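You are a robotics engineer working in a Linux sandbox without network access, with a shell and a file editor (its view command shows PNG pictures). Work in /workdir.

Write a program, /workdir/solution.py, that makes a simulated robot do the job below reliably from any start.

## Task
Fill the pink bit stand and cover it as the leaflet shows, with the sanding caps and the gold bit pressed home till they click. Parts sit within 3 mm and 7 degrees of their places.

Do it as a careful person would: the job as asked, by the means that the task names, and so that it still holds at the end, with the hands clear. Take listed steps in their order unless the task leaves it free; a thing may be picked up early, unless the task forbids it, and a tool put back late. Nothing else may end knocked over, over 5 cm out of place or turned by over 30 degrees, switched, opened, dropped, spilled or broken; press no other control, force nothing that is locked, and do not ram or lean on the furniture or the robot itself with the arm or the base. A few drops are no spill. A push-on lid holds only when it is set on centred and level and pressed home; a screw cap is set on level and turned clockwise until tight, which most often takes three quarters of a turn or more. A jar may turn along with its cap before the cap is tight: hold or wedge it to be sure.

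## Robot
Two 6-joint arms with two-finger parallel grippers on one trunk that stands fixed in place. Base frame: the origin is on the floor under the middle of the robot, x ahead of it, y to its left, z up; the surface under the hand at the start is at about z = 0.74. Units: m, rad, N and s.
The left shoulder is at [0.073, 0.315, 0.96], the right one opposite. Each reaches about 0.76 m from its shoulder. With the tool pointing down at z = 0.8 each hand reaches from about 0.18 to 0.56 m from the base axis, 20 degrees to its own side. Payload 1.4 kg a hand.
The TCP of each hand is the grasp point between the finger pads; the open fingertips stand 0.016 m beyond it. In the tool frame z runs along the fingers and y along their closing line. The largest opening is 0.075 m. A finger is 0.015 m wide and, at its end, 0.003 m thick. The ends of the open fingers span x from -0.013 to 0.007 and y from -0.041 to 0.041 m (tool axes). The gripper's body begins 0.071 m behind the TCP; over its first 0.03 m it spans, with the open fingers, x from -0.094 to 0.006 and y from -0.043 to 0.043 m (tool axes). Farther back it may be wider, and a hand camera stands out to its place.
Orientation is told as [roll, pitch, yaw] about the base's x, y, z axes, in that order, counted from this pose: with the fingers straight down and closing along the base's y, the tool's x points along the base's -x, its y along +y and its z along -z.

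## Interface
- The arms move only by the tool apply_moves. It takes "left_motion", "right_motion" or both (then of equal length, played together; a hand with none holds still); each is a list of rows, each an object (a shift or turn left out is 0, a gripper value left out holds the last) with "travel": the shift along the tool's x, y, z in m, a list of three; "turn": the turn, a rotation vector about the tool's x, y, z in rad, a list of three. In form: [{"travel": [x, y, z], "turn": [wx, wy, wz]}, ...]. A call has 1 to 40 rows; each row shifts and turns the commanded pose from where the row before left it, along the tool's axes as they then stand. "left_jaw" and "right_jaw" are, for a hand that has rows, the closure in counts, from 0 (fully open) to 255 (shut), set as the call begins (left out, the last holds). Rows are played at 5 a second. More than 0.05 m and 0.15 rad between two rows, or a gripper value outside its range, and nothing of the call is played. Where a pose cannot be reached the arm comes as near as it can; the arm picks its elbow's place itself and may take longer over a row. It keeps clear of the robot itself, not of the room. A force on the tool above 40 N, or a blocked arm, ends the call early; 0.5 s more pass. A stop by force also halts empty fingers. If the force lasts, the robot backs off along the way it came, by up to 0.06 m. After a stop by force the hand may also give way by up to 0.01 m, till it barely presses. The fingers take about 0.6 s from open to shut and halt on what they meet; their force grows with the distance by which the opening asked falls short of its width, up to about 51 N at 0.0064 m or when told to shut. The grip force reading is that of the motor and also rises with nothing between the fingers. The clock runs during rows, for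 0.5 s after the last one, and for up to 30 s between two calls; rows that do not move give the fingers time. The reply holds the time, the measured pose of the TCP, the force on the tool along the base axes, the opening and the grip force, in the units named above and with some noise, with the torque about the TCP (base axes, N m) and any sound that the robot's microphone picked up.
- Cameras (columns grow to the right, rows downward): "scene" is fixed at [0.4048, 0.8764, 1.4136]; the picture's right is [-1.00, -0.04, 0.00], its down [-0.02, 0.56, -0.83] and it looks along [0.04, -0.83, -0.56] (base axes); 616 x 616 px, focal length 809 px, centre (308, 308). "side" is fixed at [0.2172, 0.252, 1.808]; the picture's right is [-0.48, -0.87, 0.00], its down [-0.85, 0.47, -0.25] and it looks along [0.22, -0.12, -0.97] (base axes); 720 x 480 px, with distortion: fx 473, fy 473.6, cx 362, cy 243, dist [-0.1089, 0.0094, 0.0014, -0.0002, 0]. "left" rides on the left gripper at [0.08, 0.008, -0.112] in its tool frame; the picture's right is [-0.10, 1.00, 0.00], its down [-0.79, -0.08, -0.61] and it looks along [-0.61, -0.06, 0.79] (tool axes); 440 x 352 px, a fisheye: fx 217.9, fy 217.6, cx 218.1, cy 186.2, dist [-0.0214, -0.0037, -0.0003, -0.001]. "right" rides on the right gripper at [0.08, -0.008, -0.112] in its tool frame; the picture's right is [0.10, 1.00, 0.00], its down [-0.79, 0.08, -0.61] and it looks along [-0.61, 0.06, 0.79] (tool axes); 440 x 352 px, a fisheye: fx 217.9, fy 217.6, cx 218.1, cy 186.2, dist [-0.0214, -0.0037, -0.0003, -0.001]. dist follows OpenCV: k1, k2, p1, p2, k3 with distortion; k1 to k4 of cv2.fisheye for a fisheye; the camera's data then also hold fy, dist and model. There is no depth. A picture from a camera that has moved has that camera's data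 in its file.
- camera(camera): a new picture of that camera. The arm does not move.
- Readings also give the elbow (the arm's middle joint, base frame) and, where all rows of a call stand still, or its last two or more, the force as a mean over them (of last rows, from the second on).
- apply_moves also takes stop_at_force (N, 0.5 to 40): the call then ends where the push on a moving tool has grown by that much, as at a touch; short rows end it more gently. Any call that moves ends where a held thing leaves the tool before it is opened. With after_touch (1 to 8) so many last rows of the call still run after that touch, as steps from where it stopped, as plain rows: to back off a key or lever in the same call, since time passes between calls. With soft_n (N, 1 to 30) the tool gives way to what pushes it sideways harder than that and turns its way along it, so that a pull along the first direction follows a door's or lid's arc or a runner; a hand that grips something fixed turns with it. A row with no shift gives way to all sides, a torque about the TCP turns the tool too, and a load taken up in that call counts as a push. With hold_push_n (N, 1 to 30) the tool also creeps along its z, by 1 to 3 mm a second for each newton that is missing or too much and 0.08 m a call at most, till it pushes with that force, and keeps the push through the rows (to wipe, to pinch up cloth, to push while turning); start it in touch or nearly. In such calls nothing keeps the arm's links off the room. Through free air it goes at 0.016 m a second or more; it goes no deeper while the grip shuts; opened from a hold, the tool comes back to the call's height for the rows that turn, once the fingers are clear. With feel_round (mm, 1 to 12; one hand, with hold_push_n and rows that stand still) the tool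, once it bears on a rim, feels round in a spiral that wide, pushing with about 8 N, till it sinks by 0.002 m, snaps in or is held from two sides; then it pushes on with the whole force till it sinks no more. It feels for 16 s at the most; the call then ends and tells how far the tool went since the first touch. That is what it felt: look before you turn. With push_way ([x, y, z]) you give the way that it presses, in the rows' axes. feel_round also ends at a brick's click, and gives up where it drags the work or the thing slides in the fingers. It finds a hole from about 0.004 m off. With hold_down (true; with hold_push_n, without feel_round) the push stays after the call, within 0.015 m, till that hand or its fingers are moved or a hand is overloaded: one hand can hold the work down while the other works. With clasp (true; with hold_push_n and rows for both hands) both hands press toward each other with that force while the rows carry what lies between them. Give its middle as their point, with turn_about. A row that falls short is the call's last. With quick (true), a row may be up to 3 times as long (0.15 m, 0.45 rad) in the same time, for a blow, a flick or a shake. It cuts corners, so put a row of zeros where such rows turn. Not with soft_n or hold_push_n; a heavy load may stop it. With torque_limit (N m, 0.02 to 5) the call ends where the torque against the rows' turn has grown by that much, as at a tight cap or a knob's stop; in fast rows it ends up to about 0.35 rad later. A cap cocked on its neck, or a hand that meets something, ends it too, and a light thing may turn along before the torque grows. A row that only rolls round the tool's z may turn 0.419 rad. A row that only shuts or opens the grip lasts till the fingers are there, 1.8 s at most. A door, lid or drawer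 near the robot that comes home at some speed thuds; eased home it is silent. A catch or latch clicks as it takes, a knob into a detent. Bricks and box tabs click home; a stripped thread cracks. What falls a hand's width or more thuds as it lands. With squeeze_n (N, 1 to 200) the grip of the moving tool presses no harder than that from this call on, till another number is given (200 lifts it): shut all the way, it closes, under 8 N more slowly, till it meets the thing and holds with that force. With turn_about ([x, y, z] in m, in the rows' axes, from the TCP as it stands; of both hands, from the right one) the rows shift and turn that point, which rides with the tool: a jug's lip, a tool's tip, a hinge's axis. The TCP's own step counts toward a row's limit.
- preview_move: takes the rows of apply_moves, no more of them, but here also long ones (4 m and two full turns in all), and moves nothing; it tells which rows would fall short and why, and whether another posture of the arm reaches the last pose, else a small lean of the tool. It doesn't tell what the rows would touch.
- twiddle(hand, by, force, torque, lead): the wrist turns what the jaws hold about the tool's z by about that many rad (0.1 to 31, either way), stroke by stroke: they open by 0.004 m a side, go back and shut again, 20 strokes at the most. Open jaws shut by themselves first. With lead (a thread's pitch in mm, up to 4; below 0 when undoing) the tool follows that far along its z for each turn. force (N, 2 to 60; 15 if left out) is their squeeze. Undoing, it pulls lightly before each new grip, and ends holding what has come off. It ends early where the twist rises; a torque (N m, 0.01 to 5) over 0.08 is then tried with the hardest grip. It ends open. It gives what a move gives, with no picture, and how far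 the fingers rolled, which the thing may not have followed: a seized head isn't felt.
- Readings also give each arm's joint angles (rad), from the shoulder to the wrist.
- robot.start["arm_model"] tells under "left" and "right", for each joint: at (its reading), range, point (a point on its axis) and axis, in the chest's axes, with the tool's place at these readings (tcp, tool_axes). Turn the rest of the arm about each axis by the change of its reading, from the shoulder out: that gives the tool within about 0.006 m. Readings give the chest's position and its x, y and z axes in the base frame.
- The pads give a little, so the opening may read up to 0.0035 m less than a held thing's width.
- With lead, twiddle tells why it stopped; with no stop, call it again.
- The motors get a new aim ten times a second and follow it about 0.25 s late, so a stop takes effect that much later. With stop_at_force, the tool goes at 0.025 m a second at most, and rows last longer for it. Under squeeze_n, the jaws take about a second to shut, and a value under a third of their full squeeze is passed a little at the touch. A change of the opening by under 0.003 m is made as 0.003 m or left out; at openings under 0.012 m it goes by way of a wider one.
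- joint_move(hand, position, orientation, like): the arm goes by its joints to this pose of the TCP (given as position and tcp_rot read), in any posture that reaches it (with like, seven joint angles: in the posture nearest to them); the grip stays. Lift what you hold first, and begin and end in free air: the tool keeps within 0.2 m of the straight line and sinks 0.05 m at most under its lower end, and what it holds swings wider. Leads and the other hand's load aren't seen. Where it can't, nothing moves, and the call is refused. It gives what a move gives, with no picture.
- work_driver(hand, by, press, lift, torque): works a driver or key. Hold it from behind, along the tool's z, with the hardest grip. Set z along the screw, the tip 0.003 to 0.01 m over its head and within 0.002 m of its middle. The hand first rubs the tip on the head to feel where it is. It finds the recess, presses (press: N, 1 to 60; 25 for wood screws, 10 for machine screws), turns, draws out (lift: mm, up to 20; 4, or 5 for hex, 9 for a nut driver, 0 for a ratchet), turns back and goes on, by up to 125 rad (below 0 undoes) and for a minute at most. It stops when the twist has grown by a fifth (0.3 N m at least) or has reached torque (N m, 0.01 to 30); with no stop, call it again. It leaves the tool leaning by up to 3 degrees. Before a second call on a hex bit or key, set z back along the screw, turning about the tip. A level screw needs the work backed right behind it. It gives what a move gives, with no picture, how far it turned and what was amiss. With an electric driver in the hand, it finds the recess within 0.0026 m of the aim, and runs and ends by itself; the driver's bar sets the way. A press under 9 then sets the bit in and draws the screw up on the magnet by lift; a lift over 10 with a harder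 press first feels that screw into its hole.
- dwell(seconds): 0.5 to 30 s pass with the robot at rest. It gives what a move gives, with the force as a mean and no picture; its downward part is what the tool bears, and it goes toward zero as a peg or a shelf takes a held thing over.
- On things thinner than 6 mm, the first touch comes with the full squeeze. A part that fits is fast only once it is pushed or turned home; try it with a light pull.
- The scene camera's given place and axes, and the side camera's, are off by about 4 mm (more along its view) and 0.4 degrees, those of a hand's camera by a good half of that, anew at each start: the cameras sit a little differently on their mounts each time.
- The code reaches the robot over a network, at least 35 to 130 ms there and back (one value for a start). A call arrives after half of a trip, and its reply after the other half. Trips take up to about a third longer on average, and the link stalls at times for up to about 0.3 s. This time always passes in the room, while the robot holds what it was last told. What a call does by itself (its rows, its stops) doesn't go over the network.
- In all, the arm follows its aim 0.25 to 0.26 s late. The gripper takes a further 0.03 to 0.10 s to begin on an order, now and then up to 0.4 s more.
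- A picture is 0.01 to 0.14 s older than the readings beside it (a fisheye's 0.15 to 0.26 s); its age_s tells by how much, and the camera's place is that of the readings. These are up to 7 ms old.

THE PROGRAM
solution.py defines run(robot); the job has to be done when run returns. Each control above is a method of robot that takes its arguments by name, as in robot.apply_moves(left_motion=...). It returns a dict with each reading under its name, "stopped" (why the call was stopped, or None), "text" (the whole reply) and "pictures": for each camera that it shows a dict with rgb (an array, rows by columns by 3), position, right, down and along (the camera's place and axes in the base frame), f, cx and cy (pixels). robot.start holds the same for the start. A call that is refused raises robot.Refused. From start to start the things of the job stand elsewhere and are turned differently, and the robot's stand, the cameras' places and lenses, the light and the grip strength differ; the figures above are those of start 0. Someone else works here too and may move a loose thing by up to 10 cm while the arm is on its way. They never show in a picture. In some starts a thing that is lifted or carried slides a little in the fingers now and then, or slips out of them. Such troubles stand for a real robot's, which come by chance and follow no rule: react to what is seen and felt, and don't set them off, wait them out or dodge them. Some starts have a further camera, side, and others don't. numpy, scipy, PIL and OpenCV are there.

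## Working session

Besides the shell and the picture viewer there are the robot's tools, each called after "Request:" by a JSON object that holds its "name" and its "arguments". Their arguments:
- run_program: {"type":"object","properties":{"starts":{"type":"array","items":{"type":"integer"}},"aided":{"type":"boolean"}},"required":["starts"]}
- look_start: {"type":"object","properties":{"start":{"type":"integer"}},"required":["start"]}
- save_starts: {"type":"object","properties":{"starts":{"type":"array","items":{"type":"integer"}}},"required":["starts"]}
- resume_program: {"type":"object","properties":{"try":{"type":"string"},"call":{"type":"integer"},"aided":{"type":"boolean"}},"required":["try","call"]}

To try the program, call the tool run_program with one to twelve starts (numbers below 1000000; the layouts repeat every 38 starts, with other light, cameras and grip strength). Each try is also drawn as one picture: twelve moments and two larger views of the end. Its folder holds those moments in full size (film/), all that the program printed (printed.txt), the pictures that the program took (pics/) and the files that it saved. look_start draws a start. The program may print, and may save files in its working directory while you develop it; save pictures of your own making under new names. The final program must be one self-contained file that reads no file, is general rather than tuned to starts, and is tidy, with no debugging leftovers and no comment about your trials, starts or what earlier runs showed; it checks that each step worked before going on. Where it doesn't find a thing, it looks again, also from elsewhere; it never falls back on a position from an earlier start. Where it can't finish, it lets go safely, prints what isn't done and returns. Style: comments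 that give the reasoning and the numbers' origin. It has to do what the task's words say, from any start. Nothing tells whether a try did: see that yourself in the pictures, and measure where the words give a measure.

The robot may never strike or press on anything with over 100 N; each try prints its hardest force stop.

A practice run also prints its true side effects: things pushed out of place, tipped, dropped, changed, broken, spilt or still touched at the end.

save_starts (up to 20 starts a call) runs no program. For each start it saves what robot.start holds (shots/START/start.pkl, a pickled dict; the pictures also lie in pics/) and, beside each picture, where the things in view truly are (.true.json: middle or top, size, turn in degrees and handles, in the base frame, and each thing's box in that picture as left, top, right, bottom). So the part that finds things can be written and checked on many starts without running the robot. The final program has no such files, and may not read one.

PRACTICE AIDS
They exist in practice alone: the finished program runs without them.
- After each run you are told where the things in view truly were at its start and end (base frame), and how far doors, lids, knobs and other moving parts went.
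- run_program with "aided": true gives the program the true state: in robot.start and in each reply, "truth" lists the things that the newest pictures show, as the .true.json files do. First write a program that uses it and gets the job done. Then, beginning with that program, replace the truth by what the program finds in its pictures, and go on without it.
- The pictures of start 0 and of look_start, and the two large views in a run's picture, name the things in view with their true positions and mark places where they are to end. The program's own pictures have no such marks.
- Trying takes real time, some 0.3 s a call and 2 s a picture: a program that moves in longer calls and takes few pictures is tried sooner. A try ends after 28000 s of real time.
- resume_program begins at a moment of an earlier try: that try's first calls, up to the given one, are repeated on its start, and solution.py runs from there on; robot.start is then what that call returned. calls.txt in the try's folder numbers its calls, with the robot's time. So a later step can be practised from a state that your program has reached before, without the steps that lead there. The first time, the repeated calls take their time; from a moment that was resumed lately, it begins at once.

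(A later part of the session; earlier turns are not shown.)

View /workdir/runs/041_start12/film.png

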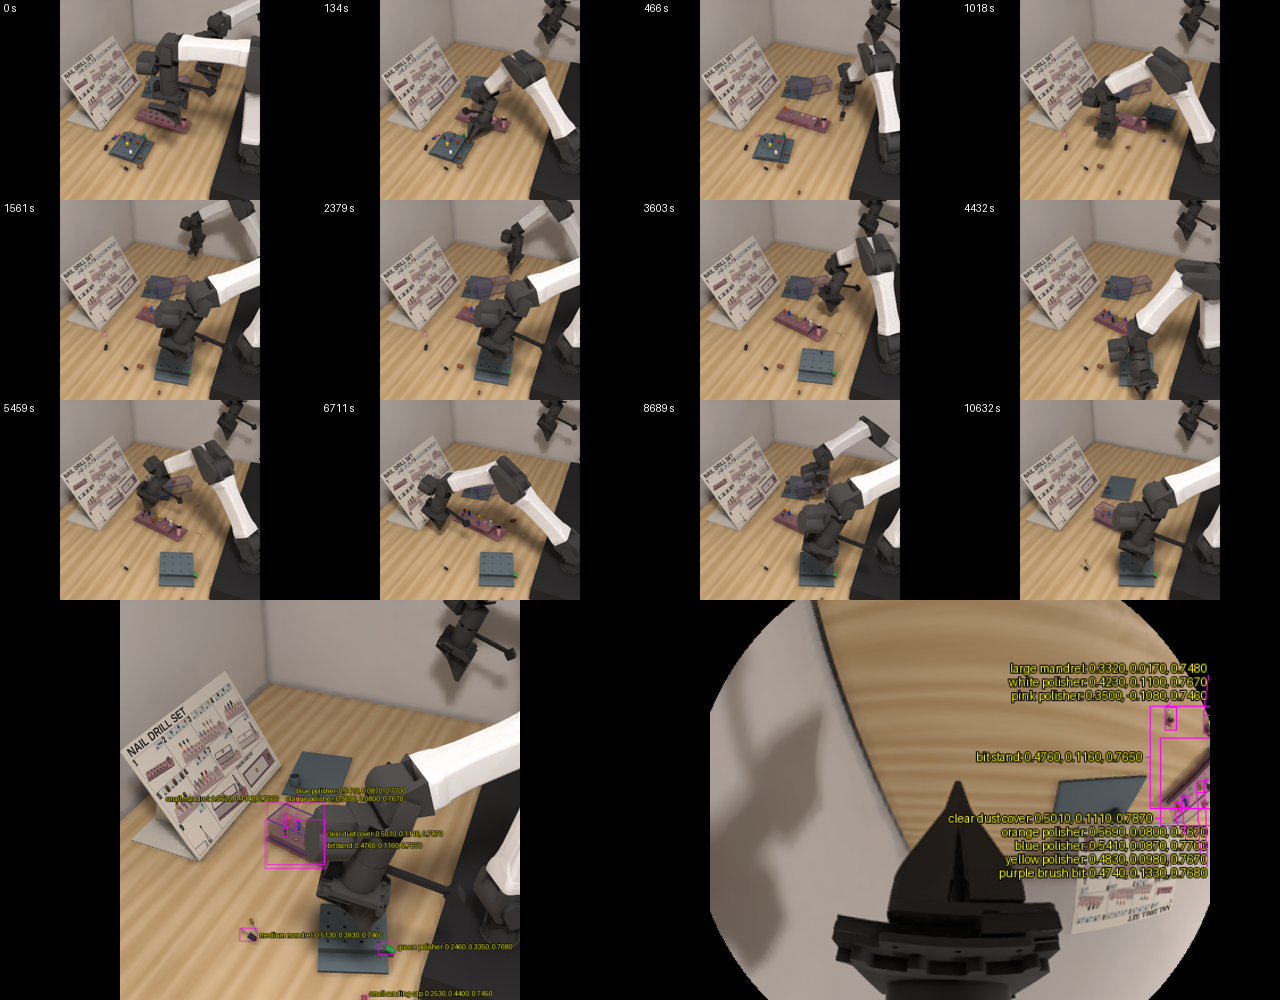

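```bash
cd /workdir; grep -v "tray share" runs/041_start12/log.txt | uniq -c | sed -n '/===== green 2/,/===== orange 1/p;/===== green 3/,/===== green 6/p' | grep -v "fit [^g]\|  press\|\[v" | cut -c9-260; grep -c "no clear" runs/041_start12/log.txt; head -20 runs/041_start12/log.txt | uniq -c | cut -c1-80
```

```text
===== green 2 t 150.1
  fit green m0.83 [502, 234, 779] [0.0, 0.0, 1.0] err [-1.8  1.3 -0.8] tilt 3
options [(np.float64(0.34), 'green', True), (np.float64(0.93), 'green', False), (np.float64(0.6), 'red', False), (np.float64(0.96), 'gold', False)]
take green left risk 0.34 slant -1 w 12.0 open 16 z [0.0, -0.01, -1.0] foot [ 4.2  0.  40.1] h [29.2]
pin 0.47 [ 32.1  -0.9 -12.3] [ 0.5  0.8 -0.5]
recheck 0.59 1.0 [0.4 0.8 0. ] ['tray']
miss [-0.1  0.4  0.4] push 1.3
width 11.3 planned 12.0
draw t 217 ahead 0.0 drawn 0.0 F [-1.5, 1.2, 4.7] pin 13.1 op 11.3 tilt 0.07 true [0.5, 0.228, 0.768] 2 ref [0.566, 0.282, 0.766]
   << 97 ['stopped in row 8 (left hand): the held thing left the tool; the commanded pose is now the measured one'] stopped in row 8 (left hand): the held thing left the tool; the commanded pose is now the measured one
!!!!! SETBACK the left arm stopped: stopped in row 8 (left hand): the held thing left the tool; the commanded pose is now the measured one
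!!!!! SETBACK the green has to be taken anew
===== orange 1 t 229.6
===== green 3 t 568.8
  fit green m0.84 [504, 228, 779] [0.0, 0.0, 1.0] err [-1.7  2.4 -0.9] tilt 3
options [(np.float64(0.02), 'green', True)]
take green left risk 0.02 slant -1 w 12.0 open 23 z [-0.01, -0.0, -1.0] foot [-0.6  0.  38. ] h [27.1]
pin 0.45 [ -7.9  56.  -11.6] [ 0.6  0.6 -0.5]
   <<< ["right hand out of reach, approached as far as the arm can: row 14 (row 14: the arm would meet the robot's body; short by 0.016 m and 0.017 rad)"]
!!!!! SETBACK the right arm stopped: out of reach
!!!!! SETBACK a move was refused: row 1 steps farther than a row can; nothing moved
===== green 4 t 606.3
lost green
lost red
lost gold
  fit green m0.40 [625, 146, 776] [0.1, 0.25, 0.96] err [-1.7  1.  -3.1] tilt 3
lost pink
  fit gold m0.30 [654, 177, 775] [0.0, 0.0, 1.0] 
  fit green m0.55 [623, 147, 779] [0.0, 0.0, 1.0] err [-2.   5.6 -0.9] tilt 3
  fit gold m0.43 [653, 178, 777] [0.0, 0.0, 1.0] 
options [(np.float64(0.02), 'green', True)]
take green left risk 0.02 slant 30 w 12.0 open 34 z [0.38, -0.32, -0.87] foot [12.5  0.  32. ] h [22.]
recheck 0.59 1.0 [-0.4  1.2  0. ] ['stand']
miss [-0.4  0.1  0.1] push 1.2
width 11.3 planned 12.0
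   << 325 ['heard: thud', 'stopped in row 13 (left hand): the held thing left the tool; the commanded pose is now the measured one'] stopped in row 13 (left hand): the held thing left the tool; the commanded pose is now the measured one
!!!!! SETBACK the left arm stopped: stopped in row 13 (left hand): the held thing left the tool; the commanded pose is now the measured one
===== green 5 t 690.6
  fit green m0.51 [403, -102, 781] [0.0, 0.0, 1.0] err [ 3.1  1.1 -0.5] tilt 2
  fit green m0.45 [396, -96, 784] [0.0, 0.0, 1.0] err [ 0.1 -1.   2.5] tilt 1
options [(np.float64(0.01), 'green', True)]
take green left risk 0.01 slant 20 w 12.0 open 30 z [-0.02, -0.34, -0.94] foot [ 6.9  0.  33.5] h [27.1]
recheck 0.59 1.0 [0.4 3.6 0. ] []
miss [0.1 0.1 0.3] push 1.6
width 11.3 planned 12.0
   << 353 ['stopped in row 6 (left hand): the held thing left the tool; the commanded pose is now the measured one'] stopped in row 6 (left hand): the held thing left the tool; the commanded pose is now the measured one
!!!!! SETBACK the left arm stopped: stopped in row 6 (left hand): the held thing left the tool; the commanded pose is now the measured one
===== green 6 t 755.9
30
      1   [v1 look l t call 4]
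      1   [v2 look l t call 6]
      1   [v3 look l s call 8]
      1   [v4 look l s call 10]
      1   [v5 look r st call 13]
      1   [v6 look r st call 15]
     14 !!!!! SETBACK no clear way for the right hand
```

```bash
cd /workdir; ls; cd src; wc -l *.py; cat devkit.py
```

```text
__pycache__
big1.py
big2.py
big3.py
big4.py
body1.py
body2.py
body3.py
brief.sh
build.py
cache_fit1.pkl
cache_fit10.pkl
cache_fit14.pkl
cache_fit18.pkl
cache_fit2.pkl
cache_fit23.pkl
cache_fit25.pkl
cache_fit3.pkl
cache_fit31.pkl
cache_fit37.pkl
cache_fit4.pkl
cache_fit5.pkl
cache_fit6.pkl
cache_fit8.pkl
cache_pk1.pkl
cache_pk2.pkl
cache_pk3.pkl
cache_pk4.pkl
cal1.py
cal10.py
cal2.py
cal3.py
cal4.py
cal5.py
cal6.py
cal7.py
cal8.py
cal9.py
cal_0.pkl
cal_38.pkl
cal_76.pkl
cal_all.pkl
cal_arm.pkl
cal_f.pkl
col1.py
colors0.py
common.py
cov1.py
cov2.py
crop.py
d3.sh
det1.py
det2.py
det3.py
dev.py
dev2.py
devkit.py
devrig.py
dv.py
dv2.py
dv3.py
ed.py
exp_a.py
exp_b.py
exp_c.py
exp_common.py
exp_d.py
exp_e.py
exp_f.py
exp_g.py
feas.py
fing.py
fing2.py
fing3.py
fing4.py
ga1.py
ga2.py
ga3.py
ga4.py
ga5.py
ga6.py
ga7.py
geo1.py
geo2.py
gv.py
h_plan_grid.bak
hard1.py
ho1.py
hp1.py
hp2.py
hp3.py
kin.py
lf1.py
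lv.py
mont.py
mos.py
mos2.py
o1.txt
o2.txt
off.py
ov1.py
own_left.pkl
own_right.pkl
pics
pin1.py
pin2.py
plan1.py
plan2.py
prev.pkl
prof.py
reach1.py
reach2.py
rep1.py
rep2.py
runs
se1.pkl
se1.py
se2.py
se3.pkl
se3.py
se4.py
shots
show.sh
smoke.py
solution.py
src
start0
stat1.py
stat2.py
stuck1.py
sv.py
t_phys.py
t_pin.py
t_way.py
tscene.py
view
views_left.pkl
   260 a_base.py
   159 b_arm.py
   312 c_marks.py
   185 d_track.py
   100 e_room.py
   224 f_rig.py
   324 g_parts.py
   235 h_plan.py
   109 i_gauge.py
   290 j_scene.py
   597 k_job.py
  2795 totalcat: devkit.py: No such file or directory
```

```bash
cd /workdir/src; cat f_rig.py
```

```text
from e_room import *


# ---------------------------------------------------------------- moving and looking

class Setback(Exception):
    """A step did not work; the job takes stock and tries again."""


def attempt(action, *args):
    """Do something; returns whether it worked."""
    try:
        action(*args)
        return True
    except Setback as setback:
        print("Setback:", setback)
        DEV.log("!!!!! SETBACK", setback)  #DEV
        return False


def persist(action, *args):
    return any(attempt(action, *args) for _ in range(3))


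NO_LOAD = np.zeros((0, 4))
# Out at the side, where a hand is in nobody's way.
PARKED = {hand: placed(tool_axes(side * 10 * DEG, 20 * DEG), np.array([0.27, side * 0.45, 0.96]))
          for hand, side in (("left", 1), ("right", -1))}
TRAVEL_ROOM = 0.02                 # the tool cuts corners by about this much at full speed


def hand_clouds(pose, opening):
    """A hand as convex pieces: each finger in two (its flare is hollow), then the boxes."""
    points = hand_points(opening)
    fingers, boxes = points[:-27 * len(HAND_BOXES)], points[-27 * len(HAND_BOXES):]
    pieces = [fingers[(side * fingers[:, 1] > 0) & part]
              for side in (-1, 1) for part in (fingers[:, 2] > -0.034, fingers[:, 2] < -0.03)]
    return [carry(pose, p) for p in pieces + np.split(boxes, len(HAND_BOXES))]


def ball_cloud(balls):
    corners = unit(np.array(np.meshgrid(*[(-1, 0, 1)] * 3)).reshape(3, -1).T)
    return (balls[:, None, :3] + balls[:, None, 3:] * corners).reshape(-1, 3)


class Rig:
    """Both arms. Poses are true ones, in the world's frame; only the rows go by the motors' readings."""

    def __init__(self, robot):
        self.robot, self.reply = robot, robot.start
        self.tracker = Tracker()
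        self.arms = self.tracker.arms
        self.aim = {hand: reading_pose(self.reply, hand) for hand in HANDS}     # what is commanded
        self.q = {hand: self.arms[hand].read_angles(self.aim[hand]) for hand in HANDS}
        self.gain = {hand: np.ones(3) for hand in HANDS}
        self.clicks = 0                    # how many have been heard
        for hand in HANDS:
            self.arms[hand].mount = inverse(self.aim[hand]) @ View(hand, robot.start["pictures"][hand]).told
        self.tracker.apply(0)

    def pose(self, hand):
        return self.arms[hand].pose(self.q[hand])

    def opening(self, hand):
        return max(round(self.reply[hand + "_opening"], 4), 1e-4)

    def play(self, hand, postures, hold=1, jaw=None, **options):
        """Command the postures, one to a row, and stay at the last one for some more rows."""
        poses = [self.arms[hand].read_pose(np.clip(q, LOW_LIMIT, HIGH_LIMIT)) for q in postures]
        poses += (poses or [self.aim[hand]])[-1:] * hold
        if jaw is not None:
            options[hand + "_jaw"] = int(round(255 * (1 - min(jaw / WIDE_OPEN, 1))))
        for first in range(0, len(poses), 40):
            chain = [self.aim[hand]] + poses[first:first + 40]
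            steps = [twist(inverse(a) @ b) for a, b in zip(chain, chain[1:])]
            rows = [{"travel": s[:3].tolist(), "turn": s[3:].tolist()} for s in steps]
            try:
                self.reply = self.robot.apply_moves(**{hand + "_motion": rows}, **options)
            except self.robot.Refused as refusal:
                raise Setback(f"a move was refused: {refusal}")
            self.aim[hand] = chain[-1]
            self.clicks += sum(line.startswith("heard") and ("snap" in line or "click" in line)
                               for line in self.reply["text"].splitlines())
            for h in HANDS:
                q = self.arms[h].read_angles(reading_pose(self.reply, h))
                self.tracker.joints_turned(h, q - self.q[h])
                self.q[h] = q
            trouble = self.reply["stopped"] or ("out of reach" in self.reply["text"] and "out of reach")
            if trouble:                      # the robot then goes on from where it is
                self.aim[hand] = reading_pose(self.reply, hand)
                if len(postures) or self.reply["stopped"]:
                    raise Setback(f"the {hand} arm stopped: {trouble}")

    def push(self, hand):
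        """The upward force on the tool; the joints' friction is in it."""
        return self.reply[hand + "_contact_force"][2]

    def jaws(self, hand, opening, **options):
        self.play(hand, [], hold=3, jaw=opening, **options)

    def follow(self, hand, path, pace=0.04, **options):
        """Play a finely drawn path, slowly at both ends. What the command is ahead of the arm (its
        sag and friction) is kept, so that the tool does not jump at the start."""
        arm = self.arms[hand]
        path = path + arm.read_angles(self.aim[hand]) - self.q[hand]
        poses = arm.read_pose(path)
        # A row may hold 0.05 m and 0.15 rad, so a radian counts as a third of a metre.
        way = np.cumsum([0] + [max(d, a / 3) for d, a in map(gap, poses, poses[1:])])
        marks = [0]
        while marks[-1] < way[-1] or len(marks) < 2:
            marks.append(marks[-1] + min(pace, 0.01 + 0.8 * marks[-1], 0.005 + 0.6 * (way[-1] - marks[-1])))
        self.play(hand, np.stack([np.interp(marks[1:], way, joint) for joint in path.T], 1), **options)

    def straight(self, hand, start, goal):
        """Postures along the straight line between two poses."""
        d, a = gap(start, goal)
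        steps = np.linspace(0, 1, int(max(d / 0.01, a / 0.05)) + 2)
        return self.arms[hand].angles(np.array([blend(start, goal, t) for t in steps]))

    def move(self, hand, step, pace=0.02, **options):
        """Shift the tool in a straight line. It keeps the orientation that the soft wrist gives it."""
        path = self.straight(hand, self.pose(hand), shifted(self.pose(hand), step))
        if leeway(path).min() < 0:
            raise Setback("a straight move is out of reach")
        self.follow(hand, path, pace, **options)

    def bring(self, hand, origin, goal, pace=0.02):
        """Take a point of the tool straight to a place."""
        self.move(hand, goal - carry(self.pose(hand), origin), pace)

    def rise(self, hand, height):
        """Go straight up, as far as the arm can."""
        path = self.straight(hand, self.pose(hand), shifted(self.pose(hand), UP * height))
        self.follow(hand, path[:max(np.cumprod(leeway(path) > 0.02).sum(), 1)], 0.02)

    def settle(self, hand, origin, goal, within=0.7 * MM, tries=4):
        """Correct until a point of the tool is at the goal; returns what is still missing. Friction
        leaves some 0.6 mm at random after each move, so a full correction would only chase that."""
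        for left in range(tries, -1, -1):
            miss = goal - carry(self.pose(hand), origin)
            if norm(miss) < within or not left:
                return miss
            step = 0.8 * miss * min(1, 0.012 / norm(miss))
            self.play(hand, [self.arms[hand].read_angles(shifted(self.aim[hand], step))], hold=0)

    def align(self, hand, goal, origin):
        """Go to a pose nearby, correcting the tool's turn as well as the place of a point of it."""
        for _ in range(4):
            self.follow(hand, self.straight(hand, self.pose(hand), goal), 0.015, hold=0)
            if gap(self.pose(hand), goal)[1] < 0.25 * DEG:
                break
        self.settle(hand, origin, carry(goal, origin), 0.5 * MM)

    def room_for(self, hand, postures, room, opening, load=NO_LOAD):
        """Least distance of the hand and its load (balls in the tool's frame) from anything."""
        poses = self.arms[hand].pose(postures)
        other = arm_balls(self.arms[OTHER[hand]], self.q[OTHER[hand]])
        least = [room.clearance(poses, opening), height_of_hand(poses, opening),
                 ball_gap(arm_balls(self.arms[hand], postures), other)]
        if len(load):
            centres = carry_all(poses, load[:, :3])
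            least.append((np.minimum(room.distance(centres), centres[..., 2] - TABLE) - load[:, 3]).min(1))
        return np.min(least, 0)

    def travel(self, hand, goal, room, load=NO_LOAD, jaw=None):
        """Go to a pose by the joints: directly if that is clear, else over the top or by the side."""
        arm, start = self.arms[hand], self.pose(hand)
        opening = round(max(self.opening(hand), jaw or 0), 3)
        routes = []
        for via in ([], [arm.angles(PARKED[hand])]):
            for lift in (0, 0.03, 0.06, 0.1, 0.15):
                lines = (self.straight(hand, M, shifted(M, UP * np.clip(0.98 - M[2, 3], 0, lift))) for M in (start, goal))
                # Where the wrist can bend no further the tool swings out, and still gains height.
                up, down = (np.clip(line, LOW_LIMIT + 0.015, HIGH_LIMIT - 0.015) for line in lines)
                corners = [up[-1], *via, down[-1]]
                legs = [np.linspace(a, b, int(np.abs(b - a).max() / 0.04) + 2) for a, b in zip(corners, corners[1:])]
                path = np.concatenate([up, *legs, down[::-1]])
                clear = self.room_for(hand, path, room, opening, load)
                way = np.r_[0, np.cumsum(norm(np.diff(arm.pose(path)[:, :3, 3], axis=0)))]
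                wanted = np.minimum(np.minimum(clear[0] + way / 4, clear[-1] + (way[-1] - way) / 4), TRAVEL_ROOM)
                routes.append(((clear - wanted).min() - 0.02 * len(via), path))
                if (clear - wanted).min() > -2 * MM:
                    return self.follow(hand, path, jaw=jaw, hold=2)
        short, path = max(routes, key=lambda route: route[0])
        if short < -0.8 * TRAVEL_ROOM:
            raise Setback("no clear way for the " + hand + " hand")
        self.follow(hand, path, pace=0.02, jaw=jaw, hold=2)

    def viewpoints(self, hand, target, room, distances):
        """Clear poses from which a hand's camera sees a point above its fingers: (poses, sight lines)."""
        arm = self.arms[hand]
        azimuth, tilt, distance = (a.ravel() for a in np.meshgrid(
            bearing(hand, target) + np.arange(-120, 121, 15) * DEG, np.arange(-35, 61, 12) * DEG, distances))
        # The nearer the point, the higher in the picture it has to be for the fingers to pass over it.
        rise = np.interp(distance, (0.13, 0.2), (36 * DEG, 22 * DEG))
        sight = np.stack([0 * rise, -np.sin(rise), np.cos(rise)], 1) * distance[:, None] @ arm.true_mount[:3, :3].T
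        turns = tool_axes(azimuth, tilt)
        sight = np.einsum("nij,nj->ni", turns[:, :3, :3], sight)
        poses = placed(turns, target - sight, arm.true_mount[:3, 3])
        q = arm.angles(poses)
        good = (leeway(q) > 0.12) & (poses[:, 0, 3] > 0.2)
        good[good] = self.room_for(hand, q[good], room, round(self.opening(hand), 3)) > 0.022
        return poses[good], sight[good]

    def picture(self, hand):
        """A picture of a hand's camera, less its own fingers."""
        view = View(hand, self.robot.camera(camera=hand)["pictures"][hand])
        if self.opening(hand) > WIDE_OPEN - MM:
            self.tracker.see_fingers(view, hand, self.q[hand])
        view.pose = self.tracker.camera(hand, self.q[hand])
        view = view.without(hand_clouds(self.pose(hand), self.opening(hand))[:6], 1)
        self.gain[hand] = view.balance(self.gain[hand])
        return view

    def look(self, hand, marks, covers=()):
        """Take a picture and learn from the landmarks in it. covers are clouds of things that hide them."""
        view, other = self.picture(hand), OTHER[hand]
        links = arm_balls(self.arms[other], self.q[other])[:6]
        view = view.without(hand_clouds(self.pose(other), self.opening(other)) + [ball_cloud(links)], 4)
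        bare = view.without(covers, 2)
        marks = sorted(marks, key=lambda name: -self.tracker.prominence(bare, name))
        view.marks = [name for name in marks if self.tracker.follow(bare, hand, self.q[hand], name)]
        view.pose = self.tracker.camera(hand, self.q[hand])
        return view
```

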